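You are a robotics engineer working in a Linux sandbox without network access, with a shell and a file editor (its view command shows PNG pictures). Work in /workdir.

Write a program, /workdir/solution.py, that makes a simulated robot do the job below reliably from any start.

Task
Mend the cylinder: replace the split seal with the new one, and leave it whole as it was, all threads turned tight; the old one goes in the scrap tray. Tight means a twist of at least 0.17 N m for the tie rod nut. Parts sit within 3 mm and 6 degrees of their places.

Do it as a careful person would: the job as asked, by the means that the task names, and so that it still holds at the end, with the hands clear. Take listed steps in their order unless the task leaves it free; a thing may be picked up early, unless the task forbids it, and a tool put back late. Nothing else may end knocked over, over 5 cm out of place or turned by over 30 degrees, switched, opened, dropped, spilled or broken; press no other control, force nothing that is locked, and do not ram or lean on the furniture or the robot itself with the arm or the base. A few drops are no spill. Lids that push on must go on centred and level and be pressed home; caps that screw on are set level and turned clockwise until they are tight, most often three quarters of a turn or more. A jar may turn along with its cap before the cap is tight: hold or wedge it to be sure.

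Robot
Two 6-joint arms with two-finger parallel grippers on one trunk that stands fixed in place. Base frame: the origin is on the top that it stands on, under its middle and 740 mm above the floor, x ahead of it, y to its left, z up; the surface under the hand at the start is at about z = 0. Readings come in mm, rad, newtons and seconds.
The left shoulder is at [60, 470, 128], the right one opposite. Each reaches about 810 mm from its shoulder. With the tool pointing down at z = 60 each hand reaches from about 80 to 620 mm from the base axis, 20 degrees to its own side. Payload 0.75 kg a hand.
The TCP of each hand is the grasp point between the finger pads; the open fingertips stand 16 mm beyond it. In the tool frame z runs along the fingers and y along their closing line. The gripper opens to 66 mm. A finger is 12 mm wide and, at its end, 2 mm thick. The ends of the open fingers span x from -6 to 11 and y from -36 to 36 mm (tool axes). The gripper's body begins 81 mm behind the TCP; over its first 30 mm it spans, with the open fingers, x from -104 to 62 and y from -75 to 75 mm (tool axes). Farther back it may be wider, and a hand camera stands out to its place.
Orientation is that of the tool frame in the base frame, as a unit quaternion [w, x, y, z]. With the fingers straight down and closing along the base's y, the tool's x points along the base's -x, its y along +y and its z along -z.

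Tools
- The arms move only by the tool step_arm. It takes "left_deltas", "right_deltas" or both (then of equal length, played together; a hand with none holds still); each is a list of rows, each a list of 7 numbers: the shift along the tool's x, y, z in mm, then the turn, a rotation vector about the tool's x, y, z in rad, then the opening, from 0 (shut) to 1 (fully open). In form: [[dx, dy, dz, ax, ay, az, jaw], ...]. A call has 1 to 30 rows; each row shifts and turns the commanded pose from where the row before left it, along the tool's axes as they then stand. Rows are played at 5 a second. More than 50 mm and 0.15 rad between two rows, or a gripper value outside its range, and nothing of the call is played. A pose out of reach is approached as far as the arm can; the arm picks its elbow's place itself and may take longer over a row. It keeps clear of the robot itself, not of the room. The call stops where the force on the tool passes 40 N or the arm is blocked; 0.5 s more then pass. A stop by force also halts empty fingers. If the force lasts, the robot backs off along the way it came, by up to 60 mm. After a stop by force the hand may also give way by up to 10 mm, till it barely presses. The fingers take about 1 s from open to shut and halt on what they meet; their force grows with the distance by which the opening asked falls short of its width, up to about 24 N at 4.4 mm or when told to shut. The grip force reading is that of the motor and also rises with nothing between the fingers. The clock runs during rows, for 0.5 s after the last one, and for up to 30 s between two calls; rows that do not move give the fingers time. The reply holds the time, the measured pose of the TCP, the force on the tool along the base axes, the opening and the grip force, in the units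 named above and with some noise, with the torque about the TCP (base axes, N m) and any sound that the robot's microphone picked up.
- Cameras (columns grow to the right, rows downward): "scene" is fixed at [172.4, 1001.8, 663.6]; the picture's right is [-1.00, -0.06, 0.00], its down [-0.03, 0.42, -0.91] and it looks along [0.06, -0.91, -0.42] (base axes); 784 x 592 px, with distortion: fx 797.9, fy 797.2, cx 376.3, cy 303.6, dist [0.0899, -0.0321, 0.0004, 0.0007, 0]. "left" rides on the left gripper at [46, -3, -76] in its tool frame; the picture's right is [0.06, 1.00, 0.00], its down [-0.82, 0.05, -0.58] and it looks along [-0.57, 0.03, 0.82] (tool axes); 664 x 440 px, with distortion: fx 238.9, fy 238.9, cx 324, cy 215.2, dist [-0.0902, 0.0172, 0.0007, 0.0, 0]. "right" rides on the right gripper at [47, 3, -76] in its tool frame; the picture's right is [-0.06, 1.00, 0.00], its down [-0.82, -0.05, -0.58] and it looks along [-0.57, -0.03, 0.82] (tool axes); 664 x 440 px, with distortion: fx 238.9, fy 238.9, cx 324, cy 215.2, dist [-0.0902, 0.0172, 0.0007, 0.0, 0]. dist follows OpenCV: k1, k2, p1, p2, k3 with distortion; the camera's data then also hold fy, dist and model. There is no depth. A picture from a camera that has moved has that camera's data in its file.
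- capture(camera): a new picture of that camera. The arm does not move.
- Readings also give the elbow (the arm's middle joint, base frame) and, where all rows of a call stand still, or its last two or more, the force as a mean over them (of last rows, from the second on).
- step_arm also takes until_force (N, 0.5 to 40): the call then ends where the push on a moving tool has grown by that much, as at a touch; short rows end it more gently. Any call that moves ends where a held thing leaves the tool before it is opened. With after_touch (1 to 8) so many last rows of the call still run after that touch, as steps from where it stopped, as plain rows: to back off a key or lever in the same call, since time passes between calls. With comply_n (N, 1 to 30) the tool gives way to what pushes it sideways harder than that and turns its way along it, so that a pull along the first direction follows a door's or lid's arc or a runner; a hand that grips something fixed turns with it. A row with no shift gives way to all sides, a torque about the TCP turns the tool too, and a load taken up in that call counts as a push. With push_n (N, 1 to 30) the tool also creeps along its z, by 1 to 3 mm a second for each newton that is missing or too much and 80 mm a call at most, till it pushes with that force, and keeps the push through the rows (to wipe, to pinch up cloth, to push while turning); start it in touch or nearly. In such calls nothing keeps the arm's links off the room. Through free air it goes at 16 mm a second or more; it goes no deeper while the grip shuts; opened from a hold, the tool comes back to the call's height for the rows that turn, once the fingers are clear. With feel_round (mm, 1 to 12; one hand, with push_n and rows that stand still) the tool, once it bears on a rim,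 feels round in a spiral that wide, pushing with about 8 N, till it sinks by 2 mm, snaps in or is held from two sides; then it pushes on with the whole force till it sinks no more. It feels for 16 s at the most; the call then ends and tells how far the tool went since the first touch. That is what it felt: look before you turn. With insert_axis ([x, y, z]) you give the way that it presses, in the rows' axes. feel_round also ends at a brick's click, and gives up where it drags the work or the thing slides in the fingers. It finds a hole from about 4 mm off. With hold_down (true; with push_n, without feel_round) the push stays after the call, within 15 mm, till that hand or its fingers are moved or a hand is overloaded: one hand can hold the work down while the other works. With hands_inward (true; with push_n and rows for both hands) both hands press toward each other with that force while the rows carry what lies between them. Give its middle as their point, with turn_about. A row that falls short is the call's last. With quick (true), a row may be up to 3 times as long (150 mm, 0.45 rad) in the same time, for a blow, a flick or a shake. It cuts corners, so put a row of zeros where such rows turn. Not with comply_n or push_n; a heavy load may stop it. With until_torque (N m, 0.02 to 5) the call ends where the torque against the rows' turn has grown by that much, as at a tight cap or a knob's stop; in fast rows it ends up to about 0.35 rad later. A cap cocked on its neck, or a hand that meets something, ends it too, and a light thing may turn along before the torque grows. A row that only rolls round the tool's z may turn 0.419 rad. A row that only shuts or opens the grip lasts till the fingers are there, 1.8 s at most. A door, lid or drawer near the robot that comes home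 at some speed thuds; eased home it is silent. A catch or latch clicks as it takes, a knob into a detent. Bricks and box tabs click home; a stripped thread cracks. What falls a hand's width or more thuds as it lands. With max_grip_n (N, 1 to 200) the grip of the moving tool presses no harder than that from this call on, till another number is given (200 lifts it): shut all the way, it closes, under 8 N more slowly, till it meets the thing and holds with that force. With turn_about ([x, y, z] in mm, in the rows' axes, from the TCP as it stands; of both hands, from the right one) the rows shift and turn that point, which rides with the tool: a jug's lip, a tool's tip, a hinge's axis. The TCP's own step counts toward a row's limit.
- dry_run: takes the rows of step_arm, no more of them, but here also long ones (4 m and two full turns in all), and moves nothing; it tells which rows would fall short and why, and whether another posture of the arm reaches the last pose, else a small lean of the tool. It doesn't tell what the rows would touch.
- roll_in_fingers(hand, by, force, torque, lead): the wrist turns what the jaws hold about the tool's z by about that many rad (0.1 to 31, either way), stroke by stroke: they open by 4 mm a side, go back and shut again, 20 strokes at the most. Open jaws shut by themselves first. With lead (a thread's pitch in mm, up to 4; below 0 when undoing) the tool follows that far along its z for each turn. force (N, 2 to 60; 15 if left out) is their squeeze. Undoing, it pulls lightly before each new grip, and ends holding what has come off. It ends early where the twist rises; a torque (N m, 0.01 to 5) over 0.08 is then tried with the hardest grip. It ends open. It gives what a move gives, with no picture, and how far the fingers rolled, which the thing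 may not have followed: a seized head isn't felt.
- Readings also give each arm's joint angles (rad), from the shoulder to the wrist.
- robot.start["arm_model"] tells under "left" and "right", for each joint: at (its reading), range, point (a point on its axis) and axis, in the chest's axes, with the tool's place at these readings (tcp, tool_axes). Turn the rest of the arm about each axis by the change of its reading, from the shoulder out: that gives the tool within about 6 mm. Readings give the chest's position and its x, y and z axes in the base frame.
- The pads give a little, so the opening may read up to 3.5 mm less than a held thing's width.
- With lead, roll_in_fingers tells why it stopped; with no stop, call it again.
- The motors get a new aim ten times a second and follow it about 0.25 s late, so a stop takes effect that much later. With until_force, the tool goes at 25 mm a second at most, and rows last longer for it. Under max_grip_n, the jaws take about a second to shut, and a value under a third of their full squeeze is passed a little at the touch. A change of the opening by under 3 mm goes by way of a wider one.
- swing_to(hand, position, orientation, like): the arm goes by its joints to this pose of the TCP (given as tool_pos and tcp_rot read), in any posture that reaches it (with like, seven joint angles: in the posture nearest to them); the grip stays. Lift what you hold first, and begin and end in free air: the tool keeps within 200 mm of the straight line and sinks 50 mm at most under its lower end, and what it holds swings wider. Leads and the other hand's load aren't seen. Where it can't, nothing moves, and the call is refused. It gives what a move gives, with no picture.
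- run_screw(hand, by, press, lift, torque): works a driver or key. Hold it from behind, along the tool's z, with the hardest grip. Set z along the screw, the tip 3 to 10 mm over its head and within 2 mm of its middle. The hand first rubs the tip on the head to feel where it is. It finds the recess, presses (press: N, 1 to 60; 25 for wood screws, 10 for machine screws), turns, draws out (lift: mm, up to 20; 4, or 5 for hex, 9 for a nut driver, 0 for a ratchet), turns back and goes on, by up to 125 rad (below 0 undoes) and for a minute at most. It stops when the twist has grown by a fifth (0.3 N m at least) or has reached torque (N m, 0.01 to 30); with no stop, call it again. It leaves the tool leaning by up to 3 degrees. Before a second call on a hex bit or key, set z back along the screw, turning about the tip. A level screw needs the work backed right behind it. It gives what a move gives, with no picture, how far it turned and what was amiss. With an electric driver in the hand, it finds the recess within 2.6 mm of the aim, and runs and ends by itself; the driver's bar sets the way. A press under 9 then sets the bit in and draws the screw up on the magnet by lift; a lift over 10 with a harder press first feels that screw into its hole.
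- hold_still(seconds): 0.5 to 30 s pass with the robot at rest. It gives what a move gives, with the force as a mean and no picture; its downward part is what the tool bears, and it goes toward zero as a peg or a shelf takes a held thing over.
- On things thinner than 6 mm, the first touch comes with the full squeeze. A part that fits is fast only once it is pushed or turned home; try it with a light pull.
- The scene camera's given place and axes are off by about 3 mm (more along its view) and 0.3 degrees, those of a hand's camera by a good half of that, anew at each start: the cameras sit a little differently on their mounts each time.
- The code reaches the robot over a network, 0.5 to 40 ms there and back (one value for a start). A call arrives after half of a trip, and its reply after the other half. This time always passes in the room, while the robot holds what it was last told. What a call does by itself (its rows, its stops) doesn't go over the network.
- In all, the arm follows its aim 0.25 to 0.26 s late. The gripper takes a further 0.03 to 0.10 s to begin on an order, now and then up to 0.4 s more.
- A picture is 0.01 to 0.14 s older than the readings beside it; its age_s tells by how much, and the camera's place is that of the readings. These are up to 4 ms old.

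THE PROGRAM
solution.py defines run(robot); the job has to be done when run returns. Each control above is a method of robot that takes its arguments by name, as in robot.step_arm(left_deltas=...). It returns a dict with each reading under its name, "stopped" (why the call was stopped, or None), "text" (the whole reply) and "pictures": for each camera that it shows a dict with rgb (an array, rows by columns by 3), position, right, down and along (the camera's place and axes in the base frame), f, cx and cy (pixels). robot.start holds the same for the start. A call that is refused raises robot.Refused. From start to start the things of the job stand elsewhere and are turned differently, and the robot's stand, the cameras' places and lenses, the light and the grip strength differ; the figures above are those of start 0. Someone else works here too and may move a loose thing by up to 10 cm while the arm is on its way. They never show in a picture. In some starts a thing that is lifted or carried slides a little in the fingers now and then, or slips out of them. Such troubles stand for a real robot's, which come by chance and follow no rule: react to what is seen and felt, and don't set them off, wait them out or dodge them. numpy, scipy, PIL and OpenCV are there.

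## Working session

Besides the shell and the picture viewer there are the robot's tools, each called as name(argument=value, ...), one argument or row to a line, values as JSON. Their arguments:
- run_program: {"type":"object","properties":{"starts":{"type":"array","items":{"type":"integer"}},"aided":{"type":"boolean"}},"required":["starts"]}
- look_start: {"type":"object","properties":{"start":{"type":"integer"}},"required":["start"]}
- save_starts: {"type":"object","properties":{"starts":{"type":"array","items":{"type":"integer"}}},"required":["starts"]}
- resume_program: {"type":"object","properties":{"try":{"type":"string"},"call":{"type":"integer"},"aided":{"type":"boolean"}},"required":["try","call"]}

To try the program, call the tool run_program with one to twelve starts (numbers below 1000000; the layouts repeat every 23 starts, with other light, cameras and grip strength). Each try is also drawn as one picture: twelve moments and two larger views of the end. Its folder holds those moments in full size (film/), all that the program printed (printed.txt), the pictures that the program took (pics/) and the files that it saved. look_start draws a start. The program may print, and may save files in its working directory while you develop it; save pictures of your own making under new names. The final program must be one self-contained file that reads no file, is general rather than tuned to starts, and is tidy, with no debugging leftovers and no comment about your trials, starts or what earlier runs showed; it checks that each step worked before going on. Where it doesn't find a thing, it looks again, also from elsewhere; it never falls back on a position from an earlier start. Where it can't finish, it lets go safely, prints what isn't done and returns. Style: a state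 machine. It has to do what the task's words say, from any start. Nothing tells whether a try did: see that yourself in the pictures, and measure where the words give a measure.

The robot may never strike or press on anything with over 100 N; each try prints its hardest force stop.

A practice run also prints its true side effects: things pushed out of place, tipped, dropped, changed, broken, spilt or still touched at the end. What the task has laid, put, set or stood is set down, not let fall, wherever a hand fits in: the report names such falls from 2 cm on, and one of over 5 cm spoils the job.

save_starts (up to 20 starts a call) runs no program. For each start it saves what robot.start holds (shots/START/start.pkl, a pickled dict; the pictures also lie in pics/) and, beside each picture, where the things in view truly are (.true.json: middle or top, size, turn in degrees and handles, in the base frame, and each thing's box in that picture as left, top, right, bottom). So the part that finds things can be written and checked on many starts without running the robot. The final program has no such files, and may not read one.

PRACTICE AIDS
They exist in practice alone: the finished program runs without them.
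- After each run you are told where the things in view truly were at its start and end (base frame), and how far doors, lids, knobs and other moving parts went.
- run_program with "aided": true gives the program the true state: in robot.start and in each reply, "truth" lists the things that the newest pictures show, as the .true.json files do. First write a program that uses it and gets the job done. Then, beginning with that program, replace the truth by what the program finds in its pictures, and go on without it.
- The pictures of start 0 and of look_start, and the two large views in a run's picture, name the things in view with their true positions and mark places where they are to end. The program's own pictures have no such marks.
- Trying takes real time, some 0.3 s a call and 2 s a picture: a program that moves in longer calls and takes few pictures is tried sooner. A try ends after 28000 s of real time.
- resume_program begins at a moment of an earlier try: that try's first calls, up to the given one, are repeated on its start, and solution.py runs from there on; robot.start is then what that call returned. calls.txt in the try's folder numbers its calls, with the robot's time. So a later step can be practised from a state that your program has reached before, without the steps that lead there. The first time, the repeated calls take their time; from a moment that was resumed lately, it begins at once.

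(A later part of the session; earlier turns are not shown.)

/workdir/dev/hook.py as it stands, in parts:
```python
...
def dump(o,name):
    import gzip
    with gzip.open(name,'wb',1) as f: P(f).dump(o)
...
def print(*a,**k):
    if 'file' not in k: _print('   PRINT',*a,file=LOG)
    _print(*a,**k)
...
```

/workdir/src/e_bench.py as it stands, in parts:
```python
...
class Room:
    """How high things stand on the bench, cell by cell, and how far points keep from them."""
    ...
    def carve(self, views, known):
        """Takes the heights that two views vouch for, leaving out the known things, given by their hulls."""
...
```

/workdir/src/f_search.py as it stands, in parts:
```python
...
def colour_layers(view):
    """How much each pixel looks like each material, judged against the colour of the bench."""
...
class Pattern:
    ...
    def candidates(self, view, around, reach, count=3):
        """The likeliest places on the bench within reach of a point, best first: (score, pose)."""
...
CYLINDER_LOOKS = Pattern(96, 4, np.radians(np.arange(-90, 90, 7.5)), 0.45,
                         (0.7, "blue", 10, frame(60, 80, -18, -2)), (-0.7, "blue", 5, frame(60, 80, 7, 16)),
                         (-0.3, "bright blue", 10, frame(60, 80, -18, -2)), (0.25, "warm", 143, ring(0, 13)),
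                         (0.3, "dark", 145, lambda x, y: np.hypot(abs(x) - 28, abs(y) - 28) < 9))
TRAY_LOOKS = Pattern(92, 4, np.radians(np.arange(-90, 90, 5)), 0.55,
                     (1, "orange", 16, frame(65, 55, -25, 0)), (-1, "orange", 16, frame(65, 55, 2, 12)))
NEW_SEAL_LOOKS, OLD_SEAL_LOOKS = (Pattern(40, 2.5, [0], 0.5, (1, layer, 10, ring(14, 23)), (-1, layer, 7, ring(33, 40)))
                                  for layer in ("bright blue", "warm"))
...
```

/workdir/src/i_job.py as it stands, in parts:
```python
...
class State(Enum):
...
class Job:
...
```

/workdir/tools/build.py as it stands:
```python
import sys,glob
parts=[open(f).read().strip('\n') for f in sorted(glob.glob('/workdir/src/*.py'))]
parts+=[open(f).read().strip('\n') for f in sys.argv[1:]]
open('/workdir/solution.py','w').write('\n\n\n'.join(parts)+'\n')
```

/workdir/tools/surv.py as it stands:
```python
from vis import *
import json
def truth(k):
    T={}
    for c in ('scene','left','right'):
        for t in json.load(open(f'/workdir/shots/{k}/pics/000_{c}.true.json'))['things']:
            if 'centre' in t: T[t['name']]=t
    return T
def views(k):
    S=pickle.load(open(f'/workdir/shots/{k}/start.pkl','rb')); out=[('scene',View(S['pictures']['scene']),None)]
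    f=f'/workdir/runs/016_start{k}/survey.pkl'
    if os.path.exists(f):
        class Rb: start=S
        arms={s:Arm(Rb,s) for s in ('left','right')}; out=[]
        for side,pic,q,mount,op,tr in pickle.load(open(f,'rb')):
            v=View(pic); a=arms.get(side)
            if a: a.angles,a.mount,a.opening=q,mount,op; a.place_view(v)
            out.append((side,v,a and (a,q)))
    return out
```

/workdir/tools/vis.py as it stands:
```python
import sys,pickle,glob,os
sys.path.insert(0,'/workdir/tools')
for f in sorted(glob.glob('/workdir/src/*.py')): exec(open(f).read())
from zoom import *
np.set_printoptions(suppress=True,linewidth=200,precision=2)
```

```bash
cd /workdir; sed -n 1,45p runs/017_start0/log.txt | cut -c1-220; grep -n "==" runs/017_start0/log.txt | cut -c1-70 | tr '\n' ';'
```

```text
== SURVEY None call 0 t 0 cpu 0
  cylinder [242.6   0.4   0. ] -0.22157275287051476 [([243.0, 0.0], [22.0, 174.0], -90.0, 0)]
  sight 5 l 0.77/343 fix [-2.8 -0.3  3.6 -1.4 -0.  -2.7] at [247.6 399.2 302.3]
  sight 7 l 0.89/383 fix [ 1.  -1.2 -2.2  0.   0.2 -0.1] at [252.9 226.2 288. ]
  sight 9 l 0.84/407 fix [ 0.5 -0.1 -0.8 -0.2 -0.1 -0.1] at [248.7  59.5 277.8]
  sight 12 r 0.69/347 fix [ 2.   5.3  5.5  2.4 -1.4 -3.7] at [ 253.2 -394.4  303.8]
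  sight 14 r 0.87/381 fix [-5.9  1.1 -2.2  0.5 -0.  -0.5] at [ 246.8 -229.8  287. ]
  sight 16 r 0.85/406 fix [-0.1  1.6 -1.5  0.3  0.  -0.2] at [248.4 -57.8 274.6]
  standing new seal True 0.83/58 [121.4 -71.   -0.2   0.    0. ] [([122.0, -71.0], [0.0, 14.0], -128.0, 0)] None
  tray True [ 263. -176.    0.  -55.    0.] [([262.0, -176.0], [0.0, 22.0], -56.0, 0)]
== UNSCREW nut 1 call 17 t 38.0 cpu 49
  travel l 18 19 [271.1  27.9 205. ] heading -65 q [1.13, 0.51, 0.93, -0.03, 1.72, 0.04] miss [ 0.4 -1.1 -4.4]
  sight 20 l 0.82/384 fix [ 0.4 -0.4 -0.3 -0.1 -0.1  0. ] at [271.9  26.4 200.3]
  sight 22 l 0.83/399 fix [-0.2 -0.1  0.   0.   0.  -0. ] at [270.9  27.  169.4]
  settle True 2 [ 0.4 -0.   0.4 -0.3  0.  -0.1]
  move 25 z 159.0 miss [-0.3  0.8  1.3 -0.1 -0.1 -0.1] F [-0.4  2.6  1.4]
  settle True 2 [-0.2 -0.5 -1.7  0.  -0.1  0. ]
  roll 31 -5.70 5.68 M -0.02 w 21.2 g 24.3 [270.7  28.6 158.9]
  roll 36 -5.70 5.69 M -0.05 w 21.2 g 24.6 [270.5  28.4 160.9]
  roll 41 -5.70 5.68 M -0.04 w 21.0 g 24.1 [270.7  28.5 161.8]
  roll 46 -5.70 5.68 M -0.03 w 21.2 g 24.0 [270.6  28.8 164.3]
  roll 51 -5.70 5.69 M 0.00 w 21.1 g 24.0 [270.8  28.8 166.2]
  roll 56 -5.70 5.69 M -0.04 w 21.2 g 23.7 [270.6  28.1 169.1]
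  roll 61 -5.70 5.69 M 0.02 w 20.9 g 23.6 [270.3  29.1 169.6]
  take 63 20.9 24.8 [ 0.6 -0.  13.5]
  move 64 z 180.5 miss [ 0.3 -0.2 -2.4 -0.1 -0.1 -0. ] F [-5.5 10.9 -6.8]
== LIFT nut 1 call 64 t 147.2 cpu 51
  move 65 z 196.5 miss [-0.   1.2  5.4 -0.3  0.1  0.1] F [-7.8 15.3 -7.4]
  sight 66 l 1.00/35 0.87/293 fix [ 0.1 -0.6 -0.5  0.2  0.2  0. ] at [271.1  29.2 201.4] load [270.9  28.9 172.1  -0.1   0.4] slid [-0.6  0.1 -1.3 -0.1  0.2  0. ] [([271.0, 29.0], [171.0, 194.0], 26.0, 1)]
== PARK nut 1 call 66 t 148.7 cpu 51
  travel l 66 67 [240.5 144.5  54.2] heading -4 q [1.06, 0.19, 1.92, -0.01, 1.03, 1.04] miss [-0.9 -0.2  2.6]
  sight 68 l 1.00/34 0.85/164 fix [ 0.8  0.6  0.3 -0.  -0.   0.1] at [240.4 144.9  57.1] load [ 240.4  144.6   27.9 -100.1    0.6] slid [ 0.  -0.  -0.1 -0.1  0.  -0. ] [([240.0, 144.0], [27.0, 49.0], -74.0, 0)]
  move 69 z 24.2 miss [-0.7 -1.8  6.2 -0.8 -0.4  0.1] F [ 0.3  1.9 16.4]
  sight 73 l 0.86/222 fix [-0.1 -0.2  0.1  0.1 -0.3 -0.1] at [238.9 141.4  75. ]
  standing nut 1 True 0.90/51 [ 239.7  141.8    1.2 -100.3    0. ] [([239.0, 141.0], [0.0, 22.0], -74.0, 0)] None
== UNSCREW nut 2 call 73 t 162.7 cpu 54
  travel l 73 74 [250.4 399.6 300. ] heading -90 q [0.34, -0.49, 1.8, -0.01, 1.84, -1.18] miss [-2.8  4.2  0.5]
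  travel r 75 76 [214.9 -27.9 205. ] heading 71 q [1.24, 0.43, 1.08, -0.04, 1.7, -0.09] miss [-2.6  2.9 -4.7]
  sight 77 r 0.85/410 fix [-0.2  0.4 -1.   0.2 -0.1 -0.2] at [212.1 -24.6 199.3]
  sight 79 r 0.87/416 fix [ 0.2 -0.3  0.   0.  -0.  -0. ] at [215.6 -26.9 172.9]
  settle True 1 [ 0.1 -0.4 -0.4 -0.  -0.  -0. ]
  move 81 z 159.0 miss [ 0.3  0.3  0.2 -0.   0.1 -0. ] F [1.4 3.3 5.8]
  settle True 0 [ 0.3  0.3  0.2 -0.   0.1 -0. ]
  roll 85 -5.70 5.68 M -0.07 w 21.3 g 24.2 [214.9 -27.4 160.1]
  roll 90 -5.70 5.69 M -0.07 w 21.3 g 24.2 [215.1 -27.3 161.6]
1:== SURVEY None call 0 t 0 cpu 0;11:== UNSCREW nut 1 call 17 t 38.0 cpu 49;27:== LIFT nut 1 call 64 t 147.2 cpu 51;30:== PARK nut 1 call 66 t 148.7 cpu 51;36:== UNSCREW nut 2 call 73 t 162.7 cpu 54;53:== LIFT nut 2 call 118 t 244.2 cpu 56;56:== PARK nut 2 call 120 t 245.8 cpu 56;62:== UNSCREW nut 3 call 128 t 261.9 cpu 59;79:== LIFT nut 3 call 173 t 341.0 cpu 61;82:== PARK nut 3 call 175 t 342.5 cpu 61;88:== UNSCREW nut 4 call 183 t 360.3 cpu 64;105:== LIFT nut 4 call 232 t 445.0 cpu 66;108:== PARK nut 4 call 234 t 446.6 cpu 66;114:== GRIP head call 242 t 462.8 cpu 68;124:== LIFT head call 254 t 479.2 cpu 70;131:== PARK head call 260 t 485.6 cpu 71;137:== GRIP barrel call 267 t 499.5 cpu 76;147:== LIFT barrel call 284 t 520.4 cpu 78;154:== PARK barrel call 290 t 530.0 cpu 79;160:== GRIP split seal call 297 t 543.3 cpu 82;170:== LIFT split seal call 314 t 567.3 cpu 85;177:== SCRAP split seal call 320 t 576.5 cpu 87;180:== RECOVER split seal call 320 t 576.5 cpu 89;181:== LIFT split seal call 321 t 579.7 cpu 89;182:== SCRAP split seal call 321 t 579.7 cpu 90;185:== RECOVER split seal call 321 t 579.7 cpu 91;186:== LIFT split seal call 322 t 582.8 cpu 91;187:== SCRAP split seal call 322 t 582.8 cpu 92;190:== RECOVER split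 seal call 322 t 582.8 cpu 94;191:== LIFT split seal call 323 t 585.9 cpu 94;193:== SCRAP split seal call 325 t 586.8 cpu 95;196:== RECOVER split seal call 325 t 586.8 cpu 96;197:== LIFT split seal call 326 t 590.3 cpu 96;198:== SCRAP split seal call 326 t 590.3 cpu 97;201:== RECOVER split seal call 326 t 590.3 cpu 99;202:== LIFT split seal call 327 t 593.4 cpu 99;204:== SCRAP split seal call 329 t 594.3 cpu 100;207:== RECOVER split seal call 329 t 594.3 cpu 101;208:== LIFT split seal call 330 t 597.5 cpu 101;210:== SCRAP split seal call 332 t 598.4 cpu 103;213:== RECOVER split seal call 332 t 598.4 cpu 104;214:== LIFT split seal call 333 t 602.4 cpu 104;216:== SCRAP split seal call 335 t 603.4 cpu 108;219:== GIVE_UP split seal call 335 t 603.4 cpu 110;225:== FINISH split seal call 342 t 623.5 cpu 116;
```

View /workdir/runs/017_start0/film.png

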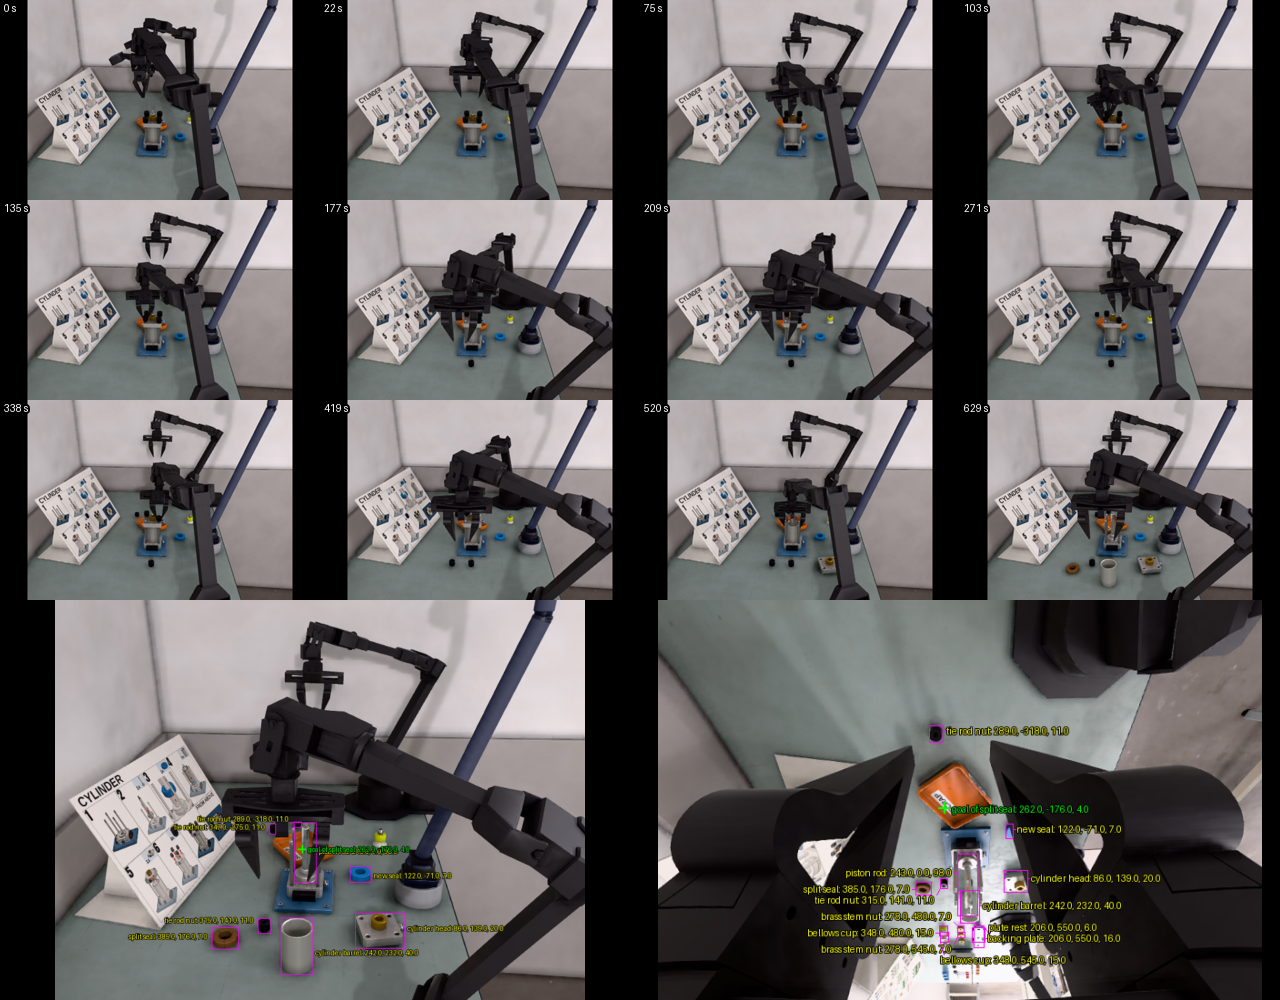

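```bash
cd /workdir; sed -n 114,176p runs/017_start0/log.txt | cut -c1-250; cd tools; python3 - <<'E'
from surv import *
import time
V=[v for _,v,_ in views(0)]
for f,n in ((lambda:colour_layers(V[1]),'layers'),(lambda:CYLINDER_LOOKS.candidates(V[0],np.array([280,0]),450),'cyl'),(lambda:TRAY_LOOKS.candidates(V[1],np.array([280,0]),500,1),'tray'),(lambda:NEW_SEAL_LOOKS.candidates(V[1],np.array([280,0]),450,5),'seal'),(lambda:Room().carve(V,[]),'carve')):
    t=time.process_time(); f(); print(n,time.process_time()-t)
E
```

```text
== GRIP head call 242 t 462.8 cpu 68
  travel r 242 243 [ 250.4 -400.4  300. ] heading 90 q [0.35, -0.46, 1.78, -0.03, 1.86, -1.31] miss [-1.2 -0.9  1.5]
  travel l 244 245 [243.3  -0.9 205. ] heading -69 q [1.21, 0.36, 1.2, -0.04, 1.35, 0.04] miss [ 0.8  0.9 -6.6]
  sight 246 l 0.79/358 fix [-0.1 -0.3 -0.3  0.  -0.1  0.1] at [244.1  -0.3 198.1]
  sight 248 l 0.72/374 fix [ 0.2 -0.2  0.2 -0.  -0.   0. ] at [242.1  -1.2 171.9]
  settle True 1 [-0.3  0.5 -4.3  0.4  0.3 -0.1]
  move 250 z 152.6 miss [-1.5  0.3 -0.1  0.   0.  -0.1] F [ 1.4 -1.9  4.7]
  settle True 1 [-0.5  0.4 -2.1  0.2 -0.1  0.4]
  sight 252 l 0.73/414 fix [ 0.1  0.1 -0.   0.1  0.   0. ] at [242.9  -0.4 150.5]
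  take 254 29.7 23.9 [ 2.5 -0.   8.1]
== LIFT head call 254 t 479.2 cpu 70
  move 255 z 178.9 miss [-0.3  0.5 -9.2  0.7  0.4  0. ] F [  0.4  -2.2 -10.2]
  sight 256 l 0.71/363 0.60/213 fix [-0. -0.  0.  0.  0.  0.] at [242.8   0.  169.8] load [242.6   0.5 129.2   0.1   0.2] slid [-0.4  0.   0.3 -0.1 -0.6 -0.2] [([237.0, 1.0], [129.0, 168.0], -90.0, 0)]
  move 257 z 199.6 miss [-0.   0.   1.1  0.2  0.3 -0.2] F [-1.1  0.9 -9.9]
  sight 258 l 0.79/369 0.78/201 fix [-0.   0.   0.1  0.  -0.   0. ] at [243.1  -0.3 200.8] load [242.8   0.2 160.1  -0.    0.4] slid [-0.   0.   0.1 -0.2  0.1 -0.1] [([237.0, 0.0], [160.0, 200.0], -90.0, 0)]
  move 259 z 228.7 miss [ 0.7  0.5 -3.8  0.4  0.   0.2] F [ -6.9  14.9 -11.5]
  sight 260 l 0.82/369 0.77/221 fix [-0.1 -0.1 -0.  -0.   0.   0. ] at [243.8   0.2 224.9] load [243.6   0.6 184.1   0.4   0.4] slid [-0.  -0.   0.1  0.  -0.  -0. ] [([238.0, 1.0], [184.0, 223.0], -90.0, 0)]
== PARK head call 260 t 485.6 cpu 71
  travel l 260 261 [ 90.6 144.5  65.7] heading -56 q [1.56, -0.05, 2.24, -0.22, 0.77, 0.75] miss [-1.7  0.8 -2.4]
  sight 262 l 0.85/368 0.69/398 fix [ 0.3 -0.  -0.9  0.3  0.3  0.1] at [ 89.2 145.2  62.5] load [ 90.  144.7  22.1  11.9   2.9] slid [-1.4  0.1 -0.1  0.3 -3.2  0.3] [([84.0, 143.0], [18.0, 64.0], -78.0, 4)]
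  move 263 z 35.3 miss [ 1.3 -2.7  5.2 -1.   0.2 -0.1] F [-1.3 11.   8.1]
  sight 267 l 0.67/516 fix [ 0.3 -0.3 -0.5  0.1  0.  -0. ] at [ 94.3 139.5  88.6]
  standing head True 0.88/346 [ 91.5 140.8  -0.3  11.5   0. ] [([86.0, 139.0], [0.0, 39.0], -78.0, 0)] 2
== GRIP barrel call 267 t 499.5 cpu 76
  travel l 268 269 [243.  -2. 205.] heading -90 q [1.18, 0.44, 1.04, 0.03, 1.54, -0.35] miss [1.7 2.1 0.3]
  sight 270 l 0.76/640 fix [ 0.1 -0.1 -0.1  0.  -0.  -0. ] at [244.7   0.  205.2]
  sight 272 l 0.78/707 fix [ 0.   0.1 -0.   0.1  0.   0. ] at [242.1  -2.9 170.3]
  sight 274 l 0.72/751 fix [ 0.  -0.3 -0.   0.  -0.   0. ] at [243.   -2.1 134.8]
  settle True 0 [ 0.1 -0.1 -3.6  0.5  0.  -0.1]
  move 275 z 106.4 miss [ 0.6  1.9 -4.3  0.5  0.  -0.1] F [ 0.3 -2.3  5.4]
  settle False 6 [ 0.2  0.2  1.3 -0.6 -0.3 -0.3]
  sight 282 l 0.72/777 fix [-0.1  0.   0.2  0.   0.  -0.1] at [243.   -1.6 107.9]
  take 284 55.1 23.7 [ 2.3 -0.  10.2]
== LIFT barrel call 284 t 520.4 cpu 78
  move 285 z 136.4 miss [ 0.1  0.4 -6.5  0.6  0.1  0.2] F [ 1.1 -2.3 -8.5]
  sight 286 l 0.72/204 0.75/431 fix [ 0.  -0.1  0.1  0.  -0.1  0. ] at [243.1  -0.3 130.1] load [243.    1.6  58.7   0.    0.5] slid [ 0.2 -0.1 -1.1  0.1 -0.2 -0. ] [([243.0, 1.0], [57.0, 138.0], -90.0, 1)]
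  move 287 z 177.4 miss [ 0.8 -0.1  1.9  0.   0.1  0.2] F [ 0.  -0.7 -7.7]
  sight 288 l 0.80/230 0.79/321 fix [-0.3  0.1  0.   0.   0.   0. ] at [243.5  -1.3 179.3] load [243.4   0.  106.8   0.    0.3] slid [ 0.2 -0.1  1.1  0.   0.2 -0. ] [([244.0, 0.0], [107.0, 187.0], -90.0, 0)]
  move 289 z 259.5 miss [ 0.4  0.7  2.  -0.  -0.   0.2] F [ -6.6  18.6 -12.5]
  sight 290 l 0.83/229 0.76/267 fix [ 0.  -0.2  0.1 -0.1  0.   0. ] at [243.4  -0.5 261.6] load [243.4   0.4 188.9   0.    0.1] slid [ 0.  -0.   0.1  0.   0.  -0. ] [([243.0, 1.0], [189.0, 269.0], -90.0, 0)]
== PARK barrel call 290 t 530.0 cpu 79
  travel l 290 291 [241.  233.8  97.6] heading -53 q [0.92, -0.2, 2.25, -0.02, 0.93, 0.05] miss [-1.3  1.6  1.1]
  sight 292 l 0.81/229 0.86/98 fix [-0.   0.3 -0.3  0.2  0.   0. ] at [239.7 235.7  98.5] load [239.  235.9  25.9  38.2   0.5] slid [-0.1  0.1 -0.  -0.  -0.1  0. ] [([238.0, 235.0], [25.0, 106.0], -52.0, 1)]
  move 293 z 67.6 miss [ 1.3 -1.1  4.8 -0.6 -0.7 -0.4] F [-0.6  3.4 19.8]
  sight 297 l 0.81/177 fix [-0.3  0.2 -0.1  0.1 -0.  -0. ] at [243.7 232.6 131.6]
  standing barrel True 0.98/219 [242.9 232.6  -0.   37.3   0. ] [([242.0, 232.0], [0.0, 80.0], -53.0, 0)] None
== GRIP split seal call 297 t 543.3 cpu 82
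  travel l 298 299 [272.3  29.1 205. ] heading -135 q [0.78, 0.4, 1.38, 0.96, 1.47, -1.71] miss [ 2.6  0.7 -0.1]
  sight 300 l 0.90/153 fix [-0.2 -0.5  0.5 -0.1  0.2 -0.1] at [274.8  29.3 205.5]
  sight 302 l 0.73/440 fix [ 0.1 -0.  -0.4 -0.2 -0.2 -0.1] at [259.3  16.7 144.4]
  sight 304 l 0.74/709 fix [ 0.1 -0.2 -0.2  0.1  0.   0. ] at [248.2   5.   87. ]
  settle True 0 [ 0.8  0.5  0.4 -0.1 -0.1  0.3]
  move 305 z 67.0 miss [ 0.5  0.7  0.1 -0.   0.2  0.3] F [-0.7  6.9  6.5]
  settle False 6 [ 0.9  0.3 -1.3 -0.   0.3  0.2]
  sight 312 l 0.71/862 fix [-0.1 -0.3  0.1 -0.1  0.   0.1] at [248.3   4.4  65.7]
  take 314 47.7 24.0 [5.1 0.  6.6]
== LIFT split seal call 314 t 567.3 cpu 85
  move 315 z 81.4 miss [-0.1 -0.4 -7.7  0.7  0.4 -0.2] F [ 0.2  0.8 -8.2]
  sight 316 l 0.59/112 0.62/116 0.39/112 0.35/69 0.24/102 0.38/73 0.76/610 fix [ 0.1  0.3 -0.   0.   0.  -0.1] at [244.8   1.7  73.8] load [243.4   0.2  58.4  -0.6   2.3] slid [-0.7  0.3 -1.  -0.   2.1  0.2] [([242.0, -1.0], [57.0, 72.0], -91.0, 1)]
  move 317 z 129.2 miss [-2.2 -2.2  5.  -0.3 -0.3 -0.4] F [ 1.5 -3.4 -7.2]
  sight 318 l 0.58/109 0.57/111 0.47/112 0.18/56 0.27/110 0.49/86 0.84/286 fix [-0.1  0.2  0.2 -0.   0.  -0. ] at [242.4   0.1 134.4] load [240.8  -1.8 119.2  -0.7   0.8] slid [ 0.2 -0.1 -0.2 -0.   0.8 -0. ] [([240.0, -3.0], [117.0, 133.0], -91.0, 2)
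  move 319 z 203.2 miss [ 1.7 -0.3  1.1  0.2 -0.1  0.1] F [ 3.4 -4.5 -5.3]
  sight 320 l 0.73/167 0.90/61 fix [ 0.1 -0.1 -0.1 -0.  -0.   0. ] at [246.5   1.6 204.2] load [245.   -0.2 189.   -0.2   0.7] slid [ 0.1  0.1 -0.3 -0.   0.4  0.3] [([244.0, -1.0], [186.0, 203.0], -90.0, 3)]
layers 0.08495016900000008
cyl 7.694119589
tray 4.796692842000001
seal 0.2566692889999995
carve 0.6483635549999995
```

```bash
cd /workdir; cat > dev/only_survey.py <<'E'
def _stop(job):
    for a in job.cell.arms: a.reply=None
    job.cell.fixtures.field=None
    dump((job,State.CHOOSE),'surveyed.pkl'); pickle.dump(R.truth,open('truth.pkl','wb')); return State.DONE
Job.choose=_stop
E
python3 tools/build.py dev/hook.py dev/only_survey.py
```

```text
(no output)
```

run_program(
  starts=[24,25,26,27,28,29,30,31,32,33,34],
  aided=true,
)

```text
start 24: the program ran to its end; ended at 40 s after 17 calls; force stops 0; side effects: none; picture: runs/018_start24/film.png
truly, at the start (base frame, mm): piston rod middle [243.0, -100.0, 98.0], turned -90.0 degrees; new seal middle [132.0, -213.0, 7.0], turned 105.0 degrees; cylinder barrel middle [243.0, -100.0, 74.0], turned -90.0 degrees; cylinder head middle [237.0, -100.0, 129.0], turned -90.0 degrees; tie rod nut middle [215.0, -72.0, 143.0], turned -90.0 degrees; tie rod nut middle [271.0, -72.0, 143.0], turned -90.0 degrees; tie rod nut middle [215.0, -128.0, 143.0], turned -90.0 degrees; tie rod nut middle [271.0, -128.0, 143.0], turned -90.0 degrees; scrap tray top [243.0, -390.0, 4.0], turned -90.0 degrees; bellows cup middle [348.0, 445.0, 15.0], turned -90.0 degrees; bellows cup middle [348.0, 510.0, 15.0], turned -90.0 degrees; brass stem nut middle [278.0, 445.0, 7.0], turned -90.0 degrees; brass stem nut middle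 [278.0, 510.0, 7.0], turned -90.0 degrees; backing plate middle [206.0, 450.0, 16.0], turned -90.0 degrees; bellows cup middle [348.0, 380.0, 15.0], turned -90.0 degrees; scrap tray middle [243.0, -390.0, 11.0], turned -90.0 degrees
truly, at the end (base frame, mm): piston rod middle [243.0, -100.0, 98.0], turned -90.0 degrees; new seal middle [132.0, -213.0, 7.0], turned 105.0 degrees; cylinder barrel middle [243.0, -100.0, 74.0], turned -90.0 degrees; cylinder head middle [237.0, -100.0, 129.0], turned -90.0 degrees; tie rod nut middle [215.0, -72.0, 143.0], turned -90.0 degrees; tie rod nut middle [271.0, -72.0, 143.0], turned -90.0 degrees; tie rod nut middle [215.0, -128.0, 143.0], turned -90.0 degrees; tie rod nut middle [271.0, -128.0, 143.0], turned -90.0 degrees; scrap tray top [243.0, -390.0, 4.0], turned -90.0 degrees; backing plate middle [206.0, 450.0, 16.0], turned -90.0 degrees; brass stem nut middle [278.0, 380.0, 7.0], turned -90.0 degrees; scrap tray middle [243.0, -390.0, 11.0], turned -90.0 degrees; brass stem nut middle [278.0, 445.0, 7.0], turned -90.0 degrees; plate rest middle [206.0, 450.0, 6.0], turned -90.0 degrees; bellows cup middle [348.0, 380.0, 15.0], turned -90.0 degrees; bellows cup middle [348.0, 445.0, 15.0], turned -90.0 degrees

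start 25: the program ran to its end; ended at 39 s after 17 calls; force stops 0; side effects: none; picture: runs/018_start25/film.png
truly, at the start (base frame, mm): piston rod middle [243.0, -100.0, 98.0], turned -90.0 degrees; new seal middle [183.0, 10.0, 7.0], turned 108.0 degrees; cylinder barrel middle [243.0, -100.0, 74.0], turned -90.0 degrees; cylinder head middle [237.0, -100.0, 129.0], turned -90.0 degrees; tie rod nut middle [215.0, -72.0, 143.0], turned -90.0 degrees; tie rod nut middle [271.0, -72.0, 143.0], turned -90.0 degrees; tie rod nut middle [215.0, -128.0, 143.0], turned -90.0 degrees; tie rod nut middle [271.0, -128.0, 143.0], turned -90.0 degrees; scrap tray top [206.0, -347.0, 4.0], turned 132.0 degrees; bellows cup middle [348.0, 445.0, 15.0], turned -90.0 degrees; bellows cup middle [348.0, 510.0, 15.0], turned -90.0 degrees; brass stem nut middle [278.0, 445.0, 7.0], turned -90.0 degrees; brass stem nut middle [278.0, 510.0, 7.0], turned -90.0 degrees; backing plate middle [206.0, 450.0, 16.0], turned -90.0 degrees; bellows cup middle [348.0, 380.0, 15.0], turned -90.0 degrees; brass stem nut middle [278.0, 380.0, 7.0], turned -90.0 degrees
truly, at the end (base frame, mm): piston rod middle [243.0, -100.0, 98.0], turned -90.0 degrees; new seal middle [183.0, 10.0, 7.0], turned 108.0 degrees; cylinder barrel middle [243.0, -100.0, 74.0], turned -90.0 degrees; cylinder head middle [237.0, -100.0, 129.0], turned -90.0 degrees; tie rod nut middle [215.0, -72.0, 143.0], turned -90.0 degrees; tie rod nut middle [271.0, -72.0, 143.0], turned -90.0 degrees; tie rod nut middle [215.0, -128.0, 143.0], turned -90.0 degrees; tie rod nut middle [271.0, -128.0, 143.0], turned -90.0 degrees; scrap tray top [206.0, -347.0, 4.0], turned 132.0 degrees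; backing plate middle [206.0, 450.0, 16.0], turned -90.0 degrees; brass stem nut middle [278.0, 380.0, 7.0], turned -90.0 degrees; brass stem nut middle [278.0, 445.0, 7.0], turned -90.0 degrees; bellows cup middle [348.0, 380.0, 15.0], turned -90.0 degrees; bellows cup middle [348.0, 445.0, 15.0], turned -90.0 degrees; plate rest middle [206.0, 450.0, 6.0], turned -90.0 degrees; scrap tray middle [206.0, -347.0, 11.0], turned 132.0 degrees

start 26: the program ran to its end; ended at 39 s after 17 calls; force stops 0; side effects: none; picture: runs/018_start26/film.png
truly, at the start (base frame, mm): piston rod middle [243.0, 0.0, 98.0], turned -90.0 degrees; new seal middle [76.0, -81.0, 7.0], turned 63.0 degrees; cylinder barrel middle [243.0, 0.0, 74.0], turned -90.0 degrees; cylinder head middle [237.0, 0.0, 129.0], turned -90.0 degrees; tie rod nut middle [215.0, 28.0, 143.0], turned -90.0 degrees; tie rod nut middle [271.0, 28.0, 143.0], turned -90.0 degrees; tie rod nut middle [215.0, -28.0, 143.0], turned -90.0 degrees; tie rod nut middle [271.0, -28.0, 143.0], turned -90.0 degrees; scrap tray top [243.0, -290.0, 4.0], turned -90.0 degrees; scrap tray middle [243.0, -290.0, 11.0], turned -90.0 degrees; leaflet middle [537.0, 103.0, 133.0], turned -89.0 degrees; yellow-capped suction cup middle [68.0, -230.0, 22.0], turned -80.0 degrees
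truly, at the end (base frame, mm): piston rod middle [243.0, 0.0, 98.0], turned -90.0 degrees; new seal middle [76.0, -81.0, 7.0], turned 63.0 degrees; cylinder barrel middle [243.0, 0.0, 74.0], turned -90.0 degrees; cylinder head middle [237.0, 0.0, 129.0], turned -90.0 degrees; tie rod nut middle [215.0, 28.0, 143.0], turned -90.0 degrees; tie rod nut middle [271.0, 28.0, 143.0], turned -90.0 degrees; tie rod nut middle [215.0, -28.0, 143.0], turned -90.0 degrees; tie rod nut middle [271.0, -28.0, 143.0], turned -90.0 degrees; scrap tray top [243.0, -290.0, 4.0], turned -90.0 degrees; brass stem nut middle [278.0, 480.0, 7.0], turned -90.0 degrees; bellows cup middle [348.0, 480.0, 15.0], turned -90.0 degrees; scrap tray middle [243.0, -290.0, 11.0], turned -90.0 degrees; backing plate middle [206.0, 550.0, 16.0], turned -90.0 degrees; brass stem nut middle [278.0, 545.0, 7.0], turned -90.0 degrees; bellows cup middle [348.0, 545.0, 15.0], turned -90.0 degrees; plate rest middle [206.0, 550.0, 6.0], turned -90.0 degrees

start 27: the program ran to its end; ended at 39 s after 17 calls; force stops 0; side effects: none; picture: runs/018_start27/film.png
truly, at the start (base frame, mm): piston rod middle [243.0, 0.0, 98.0], turned -90.0 degrees; new seal middle [311.0, -159.0, 7.0], turned 177.0 degrees; cylinder barrel middle [243.0, 0.0, 74.0], turned -90.0 degrees; cylinder head middle [237.0, 0.0, 129.0], turned -90.0 degrees; tie rod nut middle [215.0, 28.0, 143.0], turned -90.0 degrees; tie rod nut middle [271.0, 28.0, 143.0], turned -90.0 degrees; tie rod nut middle [215.0, -28.0, 143.0], turned -90.0 degrees; tie rod nut middle [271.0, -28.0, 143.0], turned -90.0 degrees; scrap tray top [180.0, -187.0, 4.0], turned 7.0 degrees; scrap tray middle [180.0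, -187.0, 11.0], turned 7.0 degrees; leaflet middle [517.0, -71.0, 133.0], turned -70.0 degrees
truly, at the end (base frame, mm): piston rod middle [243.0, 0.0, 98.0], turned -90.0 degrees; new seal middle [311.0, -159.0, 7.0], turned 177.0 degrees; cylinder barrel middle [243.0, 0.0, 74.0], turned -90.0 degrees; cylinder head middle [237.0, 0.0, 129.0], turned -90.0 degrees; tie rod nut middle [215.0, 28.0, 143.0], turned -90.0 degrees; tie rod nut middle [271.0, 28.0, 143.0], turned -90.0 degrees; tie rod nut middle [215.0, -28.0, 143.0], turned -90.0 degrees; tie rod nut middle [271.0, -28.0, 143.0], turned -90.0 degrees; scrap tray top [180.0, -187.0, 4.0], turned 7.0 degrees; brass stem nut middle [278.0, 480.0, 7.0], turned -90.0 degrees; bellows cup middle [348.0, 480.0, 15.0], turned -90.0 degrees; backing plate middle [206.0, 550.0, 16.0], turned -90.0 degrees; brass stem nut middle [278.0, 545.0, 7.0], turned -90.0 degrees; bellows cup middle [348.0, 545.0, 15.0], turned -90.0 degrees; plate rest middle [206.0, 550.0, 6.0], turned -90.0 degrees; brass stem nut middle [278.0, 610.0, 7.0], turned -90.0 degrees

start 28: the program ran to its end; ended at 39 s after 17 calls; force stops 0; side effects: none; picture: runs/018_start28/film.png
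truly, at the start (base frame, mm): piston rod middle [243.0, -100.0, 98.0], turned -90.0 degrees; new seal middle [356.0, -78.0, 7.0], turned -105.0 degrees; cylinder barrel middle [243.0, -100.0, 74.0], turned -90.0 degrees; cylinder head middle [237.0, -100.0, 129.0], turned -90.0 degrees; tie rod nut middle [215.0, -72.0, 143.0], turned -90.0 degrees; tie rod nut middle [271.0, -72.0, 143.0], turned -90.0 degrees; tie rod nut middle [215.0, -128.0, 143.0], turned -90.0 degrees; tie rod nut middle [271.0, -128.0, 143.0], turned -90.0 degrees; scrap tray top [230.0, -348.0, 4.0], turned -153.0 degrees; bellows cup middle [348.0, 445.0, 15.0], turned -90.0 degrees; bellows cup middle [348.0, 510.0, 15.0], turned -90.0 degrees; brass stem nut middle [278.0, 445.0, 7.0], turned -90.0 degrees; brass stem nut middle [278.0, 510.0, 7.0], turned -90.0 degrees; backing plate middle [206.0, 450.0, 16.0], turned -90.0 degrees; bellows cup middle [348.0, 380.0, 15.0], turned -90.0 degrees; brass stem nut middle [278.0, 380.0, 7.0], turned -90.0 degrees
truly, at the end (base frame, mm): piston rod middle [243.0, -100.0, 98.0], turned -90.0 degrees; new seal middle [356.0, -78.0, 7.0], turned -105.0 degrees; cylinder barrel middle [243.0, -100.0, 74.0], turned -90.0 degrees; cylinder head middle [237.0, -100.0, 129.0], turned -90.0 degrees; tie rod nut middle [215.0, -72.0, 143.0], turned -90.0 degrees; tie rod nut middle [271.0, -72.0, 143.0], turned -90.0 degrees; tie rod nut middle [215.0, -128.0, 143.0], turned -90.0 degrees; tie rod nut middle [271.0, -128.0, 143.0], turned -90.0 degrees; scrap tray top [230.0, -348.0, 4.0], turned -153.0 degrees; backing plate middle [206.0, 450.0, 16.0], turned -90.0 degrees; brass stem nut middle [278.0, 380.0, 7.0], turned -90.0 degrees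; brass stem nut middle [278.0, 445.0, 7.0], turned -90.0 degrees; scrap tray middle [230.0, -348.0, 11.0], turned -153.0 degrees; plate rest middle [206.0, 450.0, 6.0], turned -90.0 degrees; bellows cup middle [348.0, 380.0, 15.0], turned -90.0 degrees; bellows cup middle [348.0, 445.0, 15.0], turned -90.0 degrees

start 29: the program ran to its end; ended at 38 s after 17 calls; force stops 0; side effects: none; picture: runs/018_start29/film.png
truly, at the start (base frame, mm): piston rod middle [243.0, -100.0, 98.0], turned -90.0 degrees; new seal middle [76.0, -134.0, 7.0], turned -179.0 degrees; cylinder barrel middle [243.0, -100.0, 74.0], turned -90.0 degrees; cylinder head middle [237.0, -100.0, 129.0], turned -90.0 degrees; tie rod nut middle [215.0, -72.0, 143.0], turned -90.0 degrees; tie rod nut middle [271.0, -72.0, 143.0], turned -90.0 degrees; tie rod nut middle [215.0, -128.0, 143.0], turned -90.0 degrees; tie rod nut middle [271.0, -128.0, 143.0], turned -90.0 degrees; scrap tray top [209.0, -294.0, 4.0], turned 169.0 degrees; bellows cup middle [348.0, 445.0, 15.0], turned -90.0 degrees; bellows cup middle [348.0, 510.0, 15.0], turned -90.0 degrees; bellows cup middle [348.0, 380.0, 15.0], turned -90.0 degrees; brass stem nut middle [278.0, 445.0, 7.0], turned -90.0 degrees; brass stem nut middle [278.0, 510.0, 7.0], turned -90.0 degrees; scrap tray middle [209.0, -294.0, 11.0], turned 169.0 degrees; brass stem nut middle [278.0, 380.0, 7.0], turned -90.0 degrees
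truly, at the end (base frame, mm): piston rod middle [243.0, -100.0, 98.0], turned -90.0 degrees; new seal middle [76.0, -134.0, 7.0], turned -179.0 degrees; cylinder barrel middle [243.0, -100.0, 74.0], turned -90.0 degrees; cylinder head middle [237.0, -100.0, 129.0], turned -90.0 degrees; tie rod nut middle [215.0, -72.0, 143.0], turned -90.0 degrees; tie rod nut middle [271.0, -72.0, 143.0], turned -90.0 degrees; tie rod nut middle [215.0, -128.0, 143.0], turned -90.0 degrees; tie rod nut middle [271.0, -128.0, 143.0], turned -90.0 degrees; scrap tray top [209.0, -294.0, 4.0], turned 169.0 degrees; backing plate middle [206.0, 450.0, 16.0], turned -90.0 degrees; brass stem nut middle [278.0, 380.0, 7.0], turned -90.0 degrees; brass stem nut middle [278.0, 445.0, 7.0], turned -90.0 degrees; bellows cup middle [348.0, 380.0, 15.0], turned -90.0 degrees; plate rest middle [206.0, 450.0, 6.0], turned -90.0 degrees; bellows cup middle [348.0, 445.0, 15.0], turned -90.0 degrees; brass stem nut middle [278.0, 510.0, 7.0], turned -90.0 degrees

start 30: the program ran to its end; ended at 38 s after 17 calls; force stops 0; side effects: none; picture: runs/018_start30/film.png
truly, at the start (base frame, mm): piston rod middle [243.0, -100.0, 98.0], turned -90.0 degrees; new seal middle [135.0, -40.0, 7.0], turned 106.0 degrees; cylinder barrel middle [243.0, -100.0, 74.0], turned -90.0 degrees; cylinder head middle [237.0, -100.0, 129.0], turned -90.0 degrees; tie rod nut middle [215.0, -72.0, 143.0], turned -90.0 degrees; tie rod nut middle [271.0, -72.0, 143.0], turned -90.0 degrees; tie rod nut middle [215.0, -128.0, 143.0], turned -90.0 degrees; tie rod nut middle [271.0, -128.0, 143.0], turned -90.0 degrees; scrap tray top [203.0, -309.0, 4.0], turned -122.0 degrees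; scrap tray middle [203.0, -309.0, 11.0], turned -122.0 degrees; bellows cup middle [348.0, 445.0, 15.0], turned -90.0 degrees; bellows cup middle [348.0, 510.0, 15.0], turned -90.0 degrees; brass stem nut middle [278.0, 445.0, 7.0], turned -90.0 degrees; brass stem nut middle [278.0, 510.0, 7.0], turned -90.0 degrees; backing plate middle [206.0, 450.0, 16.0], turned -90.0 degrees; bellows cup middle [348.0, 380.0, 15.0], turned -90.0 degrees
truly, at the end (base frame, mm): piston rod middle [243.0, -100.0, 98.0], turned -90.0 degrees; new seal middle [135.0, -40.0, 7.0], turned 106.0 degrees; cylinder barrel middle [243.0, -100.0, 74.0], turned -90.0 degrees; cylinder head middle [237.0, -100.0, 129.0], turned -90.0 degrees; tie rod nut middle [215.0, -72.0, 143.0], turned -90.0 degrees; tie rod nut middle [271.0, -72.0, 143.0], turned -90.0 degrees; tie rod nut middle [215.0, -128.0, 143.0], turned -90.0 degrees; tie rod nut middle [271.0, -128.0, 143.0], turned -90.0 degrees; scrap tray top [203.0, -309.0, 4.0], turned -122.0 degrees; backing plate middle [206.0, 450.0, 16.0], turned -90.0 degrees; brass stem nut middle [278.0, 380.0, 7.0], turned -90.0 degrees; brass stem nut middle [278.0, 445.0, 7.0], turned -90.0 degrees; plate rest middle [206.0, 450.0, 6.0], turned -90.0 degrees; bellows cup middle [348.0, 380.0, 15.0], turned -90.0 degrees; bellows cup middle [348.0, 445.0, 15.0], turned -90.0 degrees; scrap tray middle [203.0, -309.0, 11.0], turned -122.0 degrees

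start 31: the program ran to its end; ended at 38 s after 17 calls; force stops 0; side effects: none; picture: runs/018_start31/film.png
truly, at the start (base frame, mm): piston rod middle [243.0, -100.0, 98.0], turned -90.0 degrees; new seal middle [103.0, -105.0, 7.0], turned -154.0 degrees; cylinder barrel middle [243.0, -100.0, 74.0], turned -90.0 degrees; cylinder head middle [237.0, -100.0, 129.0], turned -90.0 degrees; tie rod nut middle [215.0, -72.0, 143.0], turned -90.0 degrees; tie rod nut middle [271.0, -72.0, 143.0], turned -90.0 degrees; tie rod nut middle [215.0, -128.0, 143.0], turned -90.0 degrees; tie rod nut middle [271.0, -128.0, 143.0], turned -90.0 degrees; scrap tray top [243.0, -390.0, 4.0], turned -90.0 degrees; bellows cup middle [348.0, 445.0, 15.0], turned -90.0 degrees; bellows cup middle [348.0, 510.0, 15.0], turned -90.0 degrees; brass stem nut middle [278.0, 445.0, 7.0], turned -90.0 degrees; brass stem nut middle [278.0, 510.0, 7.0], turned -90.0 degrees; backing plate middle [206.0, 450.0, 16.0], turned -90.0 degrees; scrap tray middle [243.0, -390.0, 11.0], turned -90.0 degrees; bellows cup middle [348.0, 380.0, 15.0], turned -90.0 degrees
truly, at the end (base frame, mm): piston rod middle [243.0, -100.0, 98.0], turned -90.0 degrees; new seal middle [103.0, -105.0, 7.0], turned -154.0 degrees; cylinder barrel middle [243.0, -100.0, 74.0], turned -90.0 degrees; cylinder head middle [237.0, -100.0, 129.0], turned -90.0 degrees; tie rod nut middle [215.0, -72.0, 143.0], turned -90.0 degrees; tie rod nut middle [271.0, -72.0, 143.0], turned -90.0 degrees; tie rod nut middle [215.0, -128.0, 143.0], turned -90.0 degrees; tie rod nut middle [271.0, -128.0, 143.0], turned -90.0 degrees; scrap tray top [243.0, -390.0, 4.0], turned -90.0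 degrees; backing plate middle [206.0, 450.0, 16.0], turned -90.0 degrees; scrap tray middle [243.0, -390.0, 11.0], turned -90.0 degrees; brass stem nut middle [278.0, 380.0, 7.0], turned -90.0 degrees; brass stem nut middle [278.0, 445.0, 7.0], turned -90.0 degrees; bellows cup middle [348.0, 380.0, 15.0], turned -90.0 degrees; plate rest middle [206.0, 450.0, 6.0], turned -90.0 degrees; bellows cup middle [348.0, 445.0, 15.0], turned -90.0 degrees

start 32: the program ran to its end; ended at 38 s after 17 calls; force stops 0; side effects: none; picture: runs/018_start32/film.png
truly, at the start (base frame, mm): piston rod middle [243.0, -100.0, 98.0], turned -90.0 degrees; new seal middle [59.0, -147.0, 7.0], turned -18.0 degrees; cylinder barrel middle [243.0, -100.0, 74.0], turned -90.0 degrees; cylinder head middle [237.0, -100.0, 129.0], turned -90.0 degrees; tie rod nut middle [215.0, -72.0, 143.0], turned -90.0 degrees; tie rod nut middle [271.0, -72.0, 143.0], turned -90.0 degrees; tie rod nut middle [215.0, -128.0, 143.0], turned -90.0 degrees; tie rod nut middle [271.0, -128.0, 143.0], turned -90.0 degrees; scrap tray top [243.0, -390.0, 4.0], turned -90.0 degrees; bellows cup middle [348.0, 445.0, 15.0], turned -90.0 degrees; bellows cup middle [348.0, 510.0, 15.0], turned -90.0 degrees; bellows cup middle [348.0, 380.0, 15.0], turned -90.0 degrees; brass stem nut middle [278.0, 445.0, 7.0], turned -90.0 degrees; brass stem nut middle [278.0, 510.0, 7.0], turned -90.0 degrees; brass stem nut middle [278.0, 380.0, 7.0], turned -90.0 degrees; scrap tray middle [243.0, -390.0, 11.0], turned -90.0 degrees
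truly, at the end (base frame, mm): piston rod middle [243.0, -100.0, 98.0], turned -90.0 degrees; new seal middle [59.0, -147.0, 7.0], turned -18.0 degrees; cylinder barrel middle [243.0, -100.0, 74.0], turned -90.0 degrees; cylinder head middle [237.0, -100.0, 129.0], turned -90.0 degrees; tie rod nut middle [215.0, -72.0, 143.0], turned -90.0 degrees; tie rod nut middle [271.0, -72.0, 143.0], turned -90.0 degrees; tie rod nut middle [215.0, -128.0, 143.0], turned -90.0 degrees; tie rod nut middle [271.0, -128.0, 143.0], turned -90.0 degrees; scrap tray top [243.0, -390.0, 4.0], turned -90.0 degrees; backing plate middle [206.0, 450.0, 16.0], turned -90.0 degrees; brass stem nut middle [278.0, 380.0, 7.0], turned -90.0 degrees; scrap tray middle [243.0, -390.0, 11.0], turned -90.0 degrees; brass stem nut middle [278.0, 445.0, 7.0], turned -90.0 degrees; plate rest middle [206.0, 450.0, 6.0], turned -90.0 degrees; bellows cup middle [348.0, 380.0, 15.0], turned -90.0 degrees; bellows cup middle [348.0, 445.0, 15.0], turned -90.0 degrees

start 33: the program ran to its end; ended at 38 s after 17 calls; force stops 0; side effects: none; picture: runs/018_start33/film.png
truly, at the start (base frame, mm): piston rod middle [243.0, 0.0, 98.0], turned -90.0 degrees; new seal middle [132.0, -129.0, 7.0], turned -86.0 degrees; cylinder barrel middle [243.0, 0.0, 74.0], turned -90.0 degrees; cylinder head middle [237.0, 0.0, 129.0], turned -90.0 degrees; tie rod nut middle [215.0, 28.0, 143.0], turned -90.0 degrees; tie rod nut middle [271.0, 28.0, 143.0], turned -90.0 degrees; tie rod nut middle [215.0, -28.0, 143.0], turned -90.0 degrees; tie rod nut middle [271.0, -28.0, 143.0], turned -90.0 degrees; scrap tray top [243.0, -290.0, 4.0], turned -90.0 degrees; leaflet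 middle [510.0, 6.0, 133.0], turned -93.0 degrees; scrap tray middle [243.0, -290.0, 11.0], turned -90.0 degrees; yellow-capped suction cup middle [68.0, -230.0, 22.0], turned -80.0 degrees
truly, at the end (base frame, mm): piston rod middle [243.0, 0.0, 98.0], turned -90.0 degrees; new seal middle [132.0, -129.0, 7.0], turned -86.0 degrees; cylinder barrel middle [243.0, 0.0, 74.0], turned -90.0 degrees; cylinder head middle [237.0, 0.0, 129.0], turned -90.0 degrees; tie rod nut middle [215.0, 28.0, 143.0], turned -90.0 degrees; tie rod nut middle [271.0, 28.0, 143.0], turned -90.0 degrees; tie rod nut middle [215.0, -28.0, 143.0], turned -90.0 degrees; tie rod nut middle [271.0, -28.0, 143.0], turned -90.0 degrees; scrap tray top [243.0, -290.0, 4.0], turned -90.0 degrees; brass stem nut middle [278.0, 480.0, 7.0], turned -90.0 degrees; bellows cup middle [348.0, 480.0, 15.0], turned -90.0 degrees; scrap tray middle [243.0, -290.0, 11.0], turned -90.0 degrees; backing plate middle [206.0, 550.0, 16.0], turned -90.0 degrees; brass stem nut middle [278.0, 545.0, 7.0], turned -90.0 degrees; plate rest middle [206.0, 550.0, 6.0], turned -90.0 degrees; bellows cup middle [348.0, 545.0, 15.0], turned -90.0 degrees

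start 34: the program ran to its end; ended at 38 s after 17 calls; force stops 0; side effects: none; picture: runs/018_start34/film.png
truly, at the start (base frame, mm): piston rod middle [243.0, 0.0, 98.0], turned -90.0 degrees; new seal middle [108.0, -55.0, 7.0], turned -174.0 degrees; cylinder barrel middle [243.0, 0.0, 74.0], turned -90.0 degrees; cylinder head middle [237.0, 0.0, 129.0], turned -90.0 degrees; tie rod nut middle [215.0, 28.0, 143.0], turned -90.0 degrees; tie rod nut middle [271.0, 28.0, 143.0], turned -90.0 degrees; tie rod nut middle [215.0, -28.0, 143.0], turned -90.0 degrees; tie rod nut middle [271.0, -28.0, 143.0], turned -90.0 degrees; scrap tray top [286.0, -146.0, 4.0], turned 92.0 degrees; scrap tray middle [286.0, -146.0, 11.0], turned 92.0 degrees; leaflet middle [531.0, 74.0, 133.0], turned -74.0 degrees; yellow-capped suction cup middle [68.0, -230.0, 22.0], turned -80.0 degrees
truly, at the end (base frame, mm): piston rod middle [243.0, 0.0, 98.0], turned -90.0 degrees; new seal middle [108.0, -55.0, 7.0], turned -174.0 degrees; cylinder barrel middle [243.0, 0.0, 74.0], turned -90.0 degrees; cylinder head middle [237.0, 0.0, 129.0], turned -90.0 degrees; tie rod nut middle [215.0, 28.0, 143.0], turned -90.0 degrees; tie rod nut middle [271.0, 28.0, 143.0], turned -90.0 degrees; tie rod nut middle [215.0, -28.0, 143.0], turned -90.0 degrees; tie rod nut middle [271.0, -28.0, 143.0], turned -90.0 degrees; scrap tray top [286.0, -146.0, 4.0], turned 92.0 degrees; brass stem nut middle [278.0, 480.0, 7.0], turned -90.0 degrees; bellows cup middle [348.0, 480.0, 15.0], turned -90.0 degrees; backing plate middle [206.0, 550.0, 16.0], turned -90.0 degrees; brass stem nut middle [278.0, 545.0, 7.0], turned -90.0 degrees; plate rest middle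 [206.0, 550.0, 6.0], turned -90.0 degrees; bellows cup middle [348.0, 545.0, 15.0], turned -90.0 degrees; brass stem nut middle [278.0, 610.0, 7.0], turned -90.0 degrees
```

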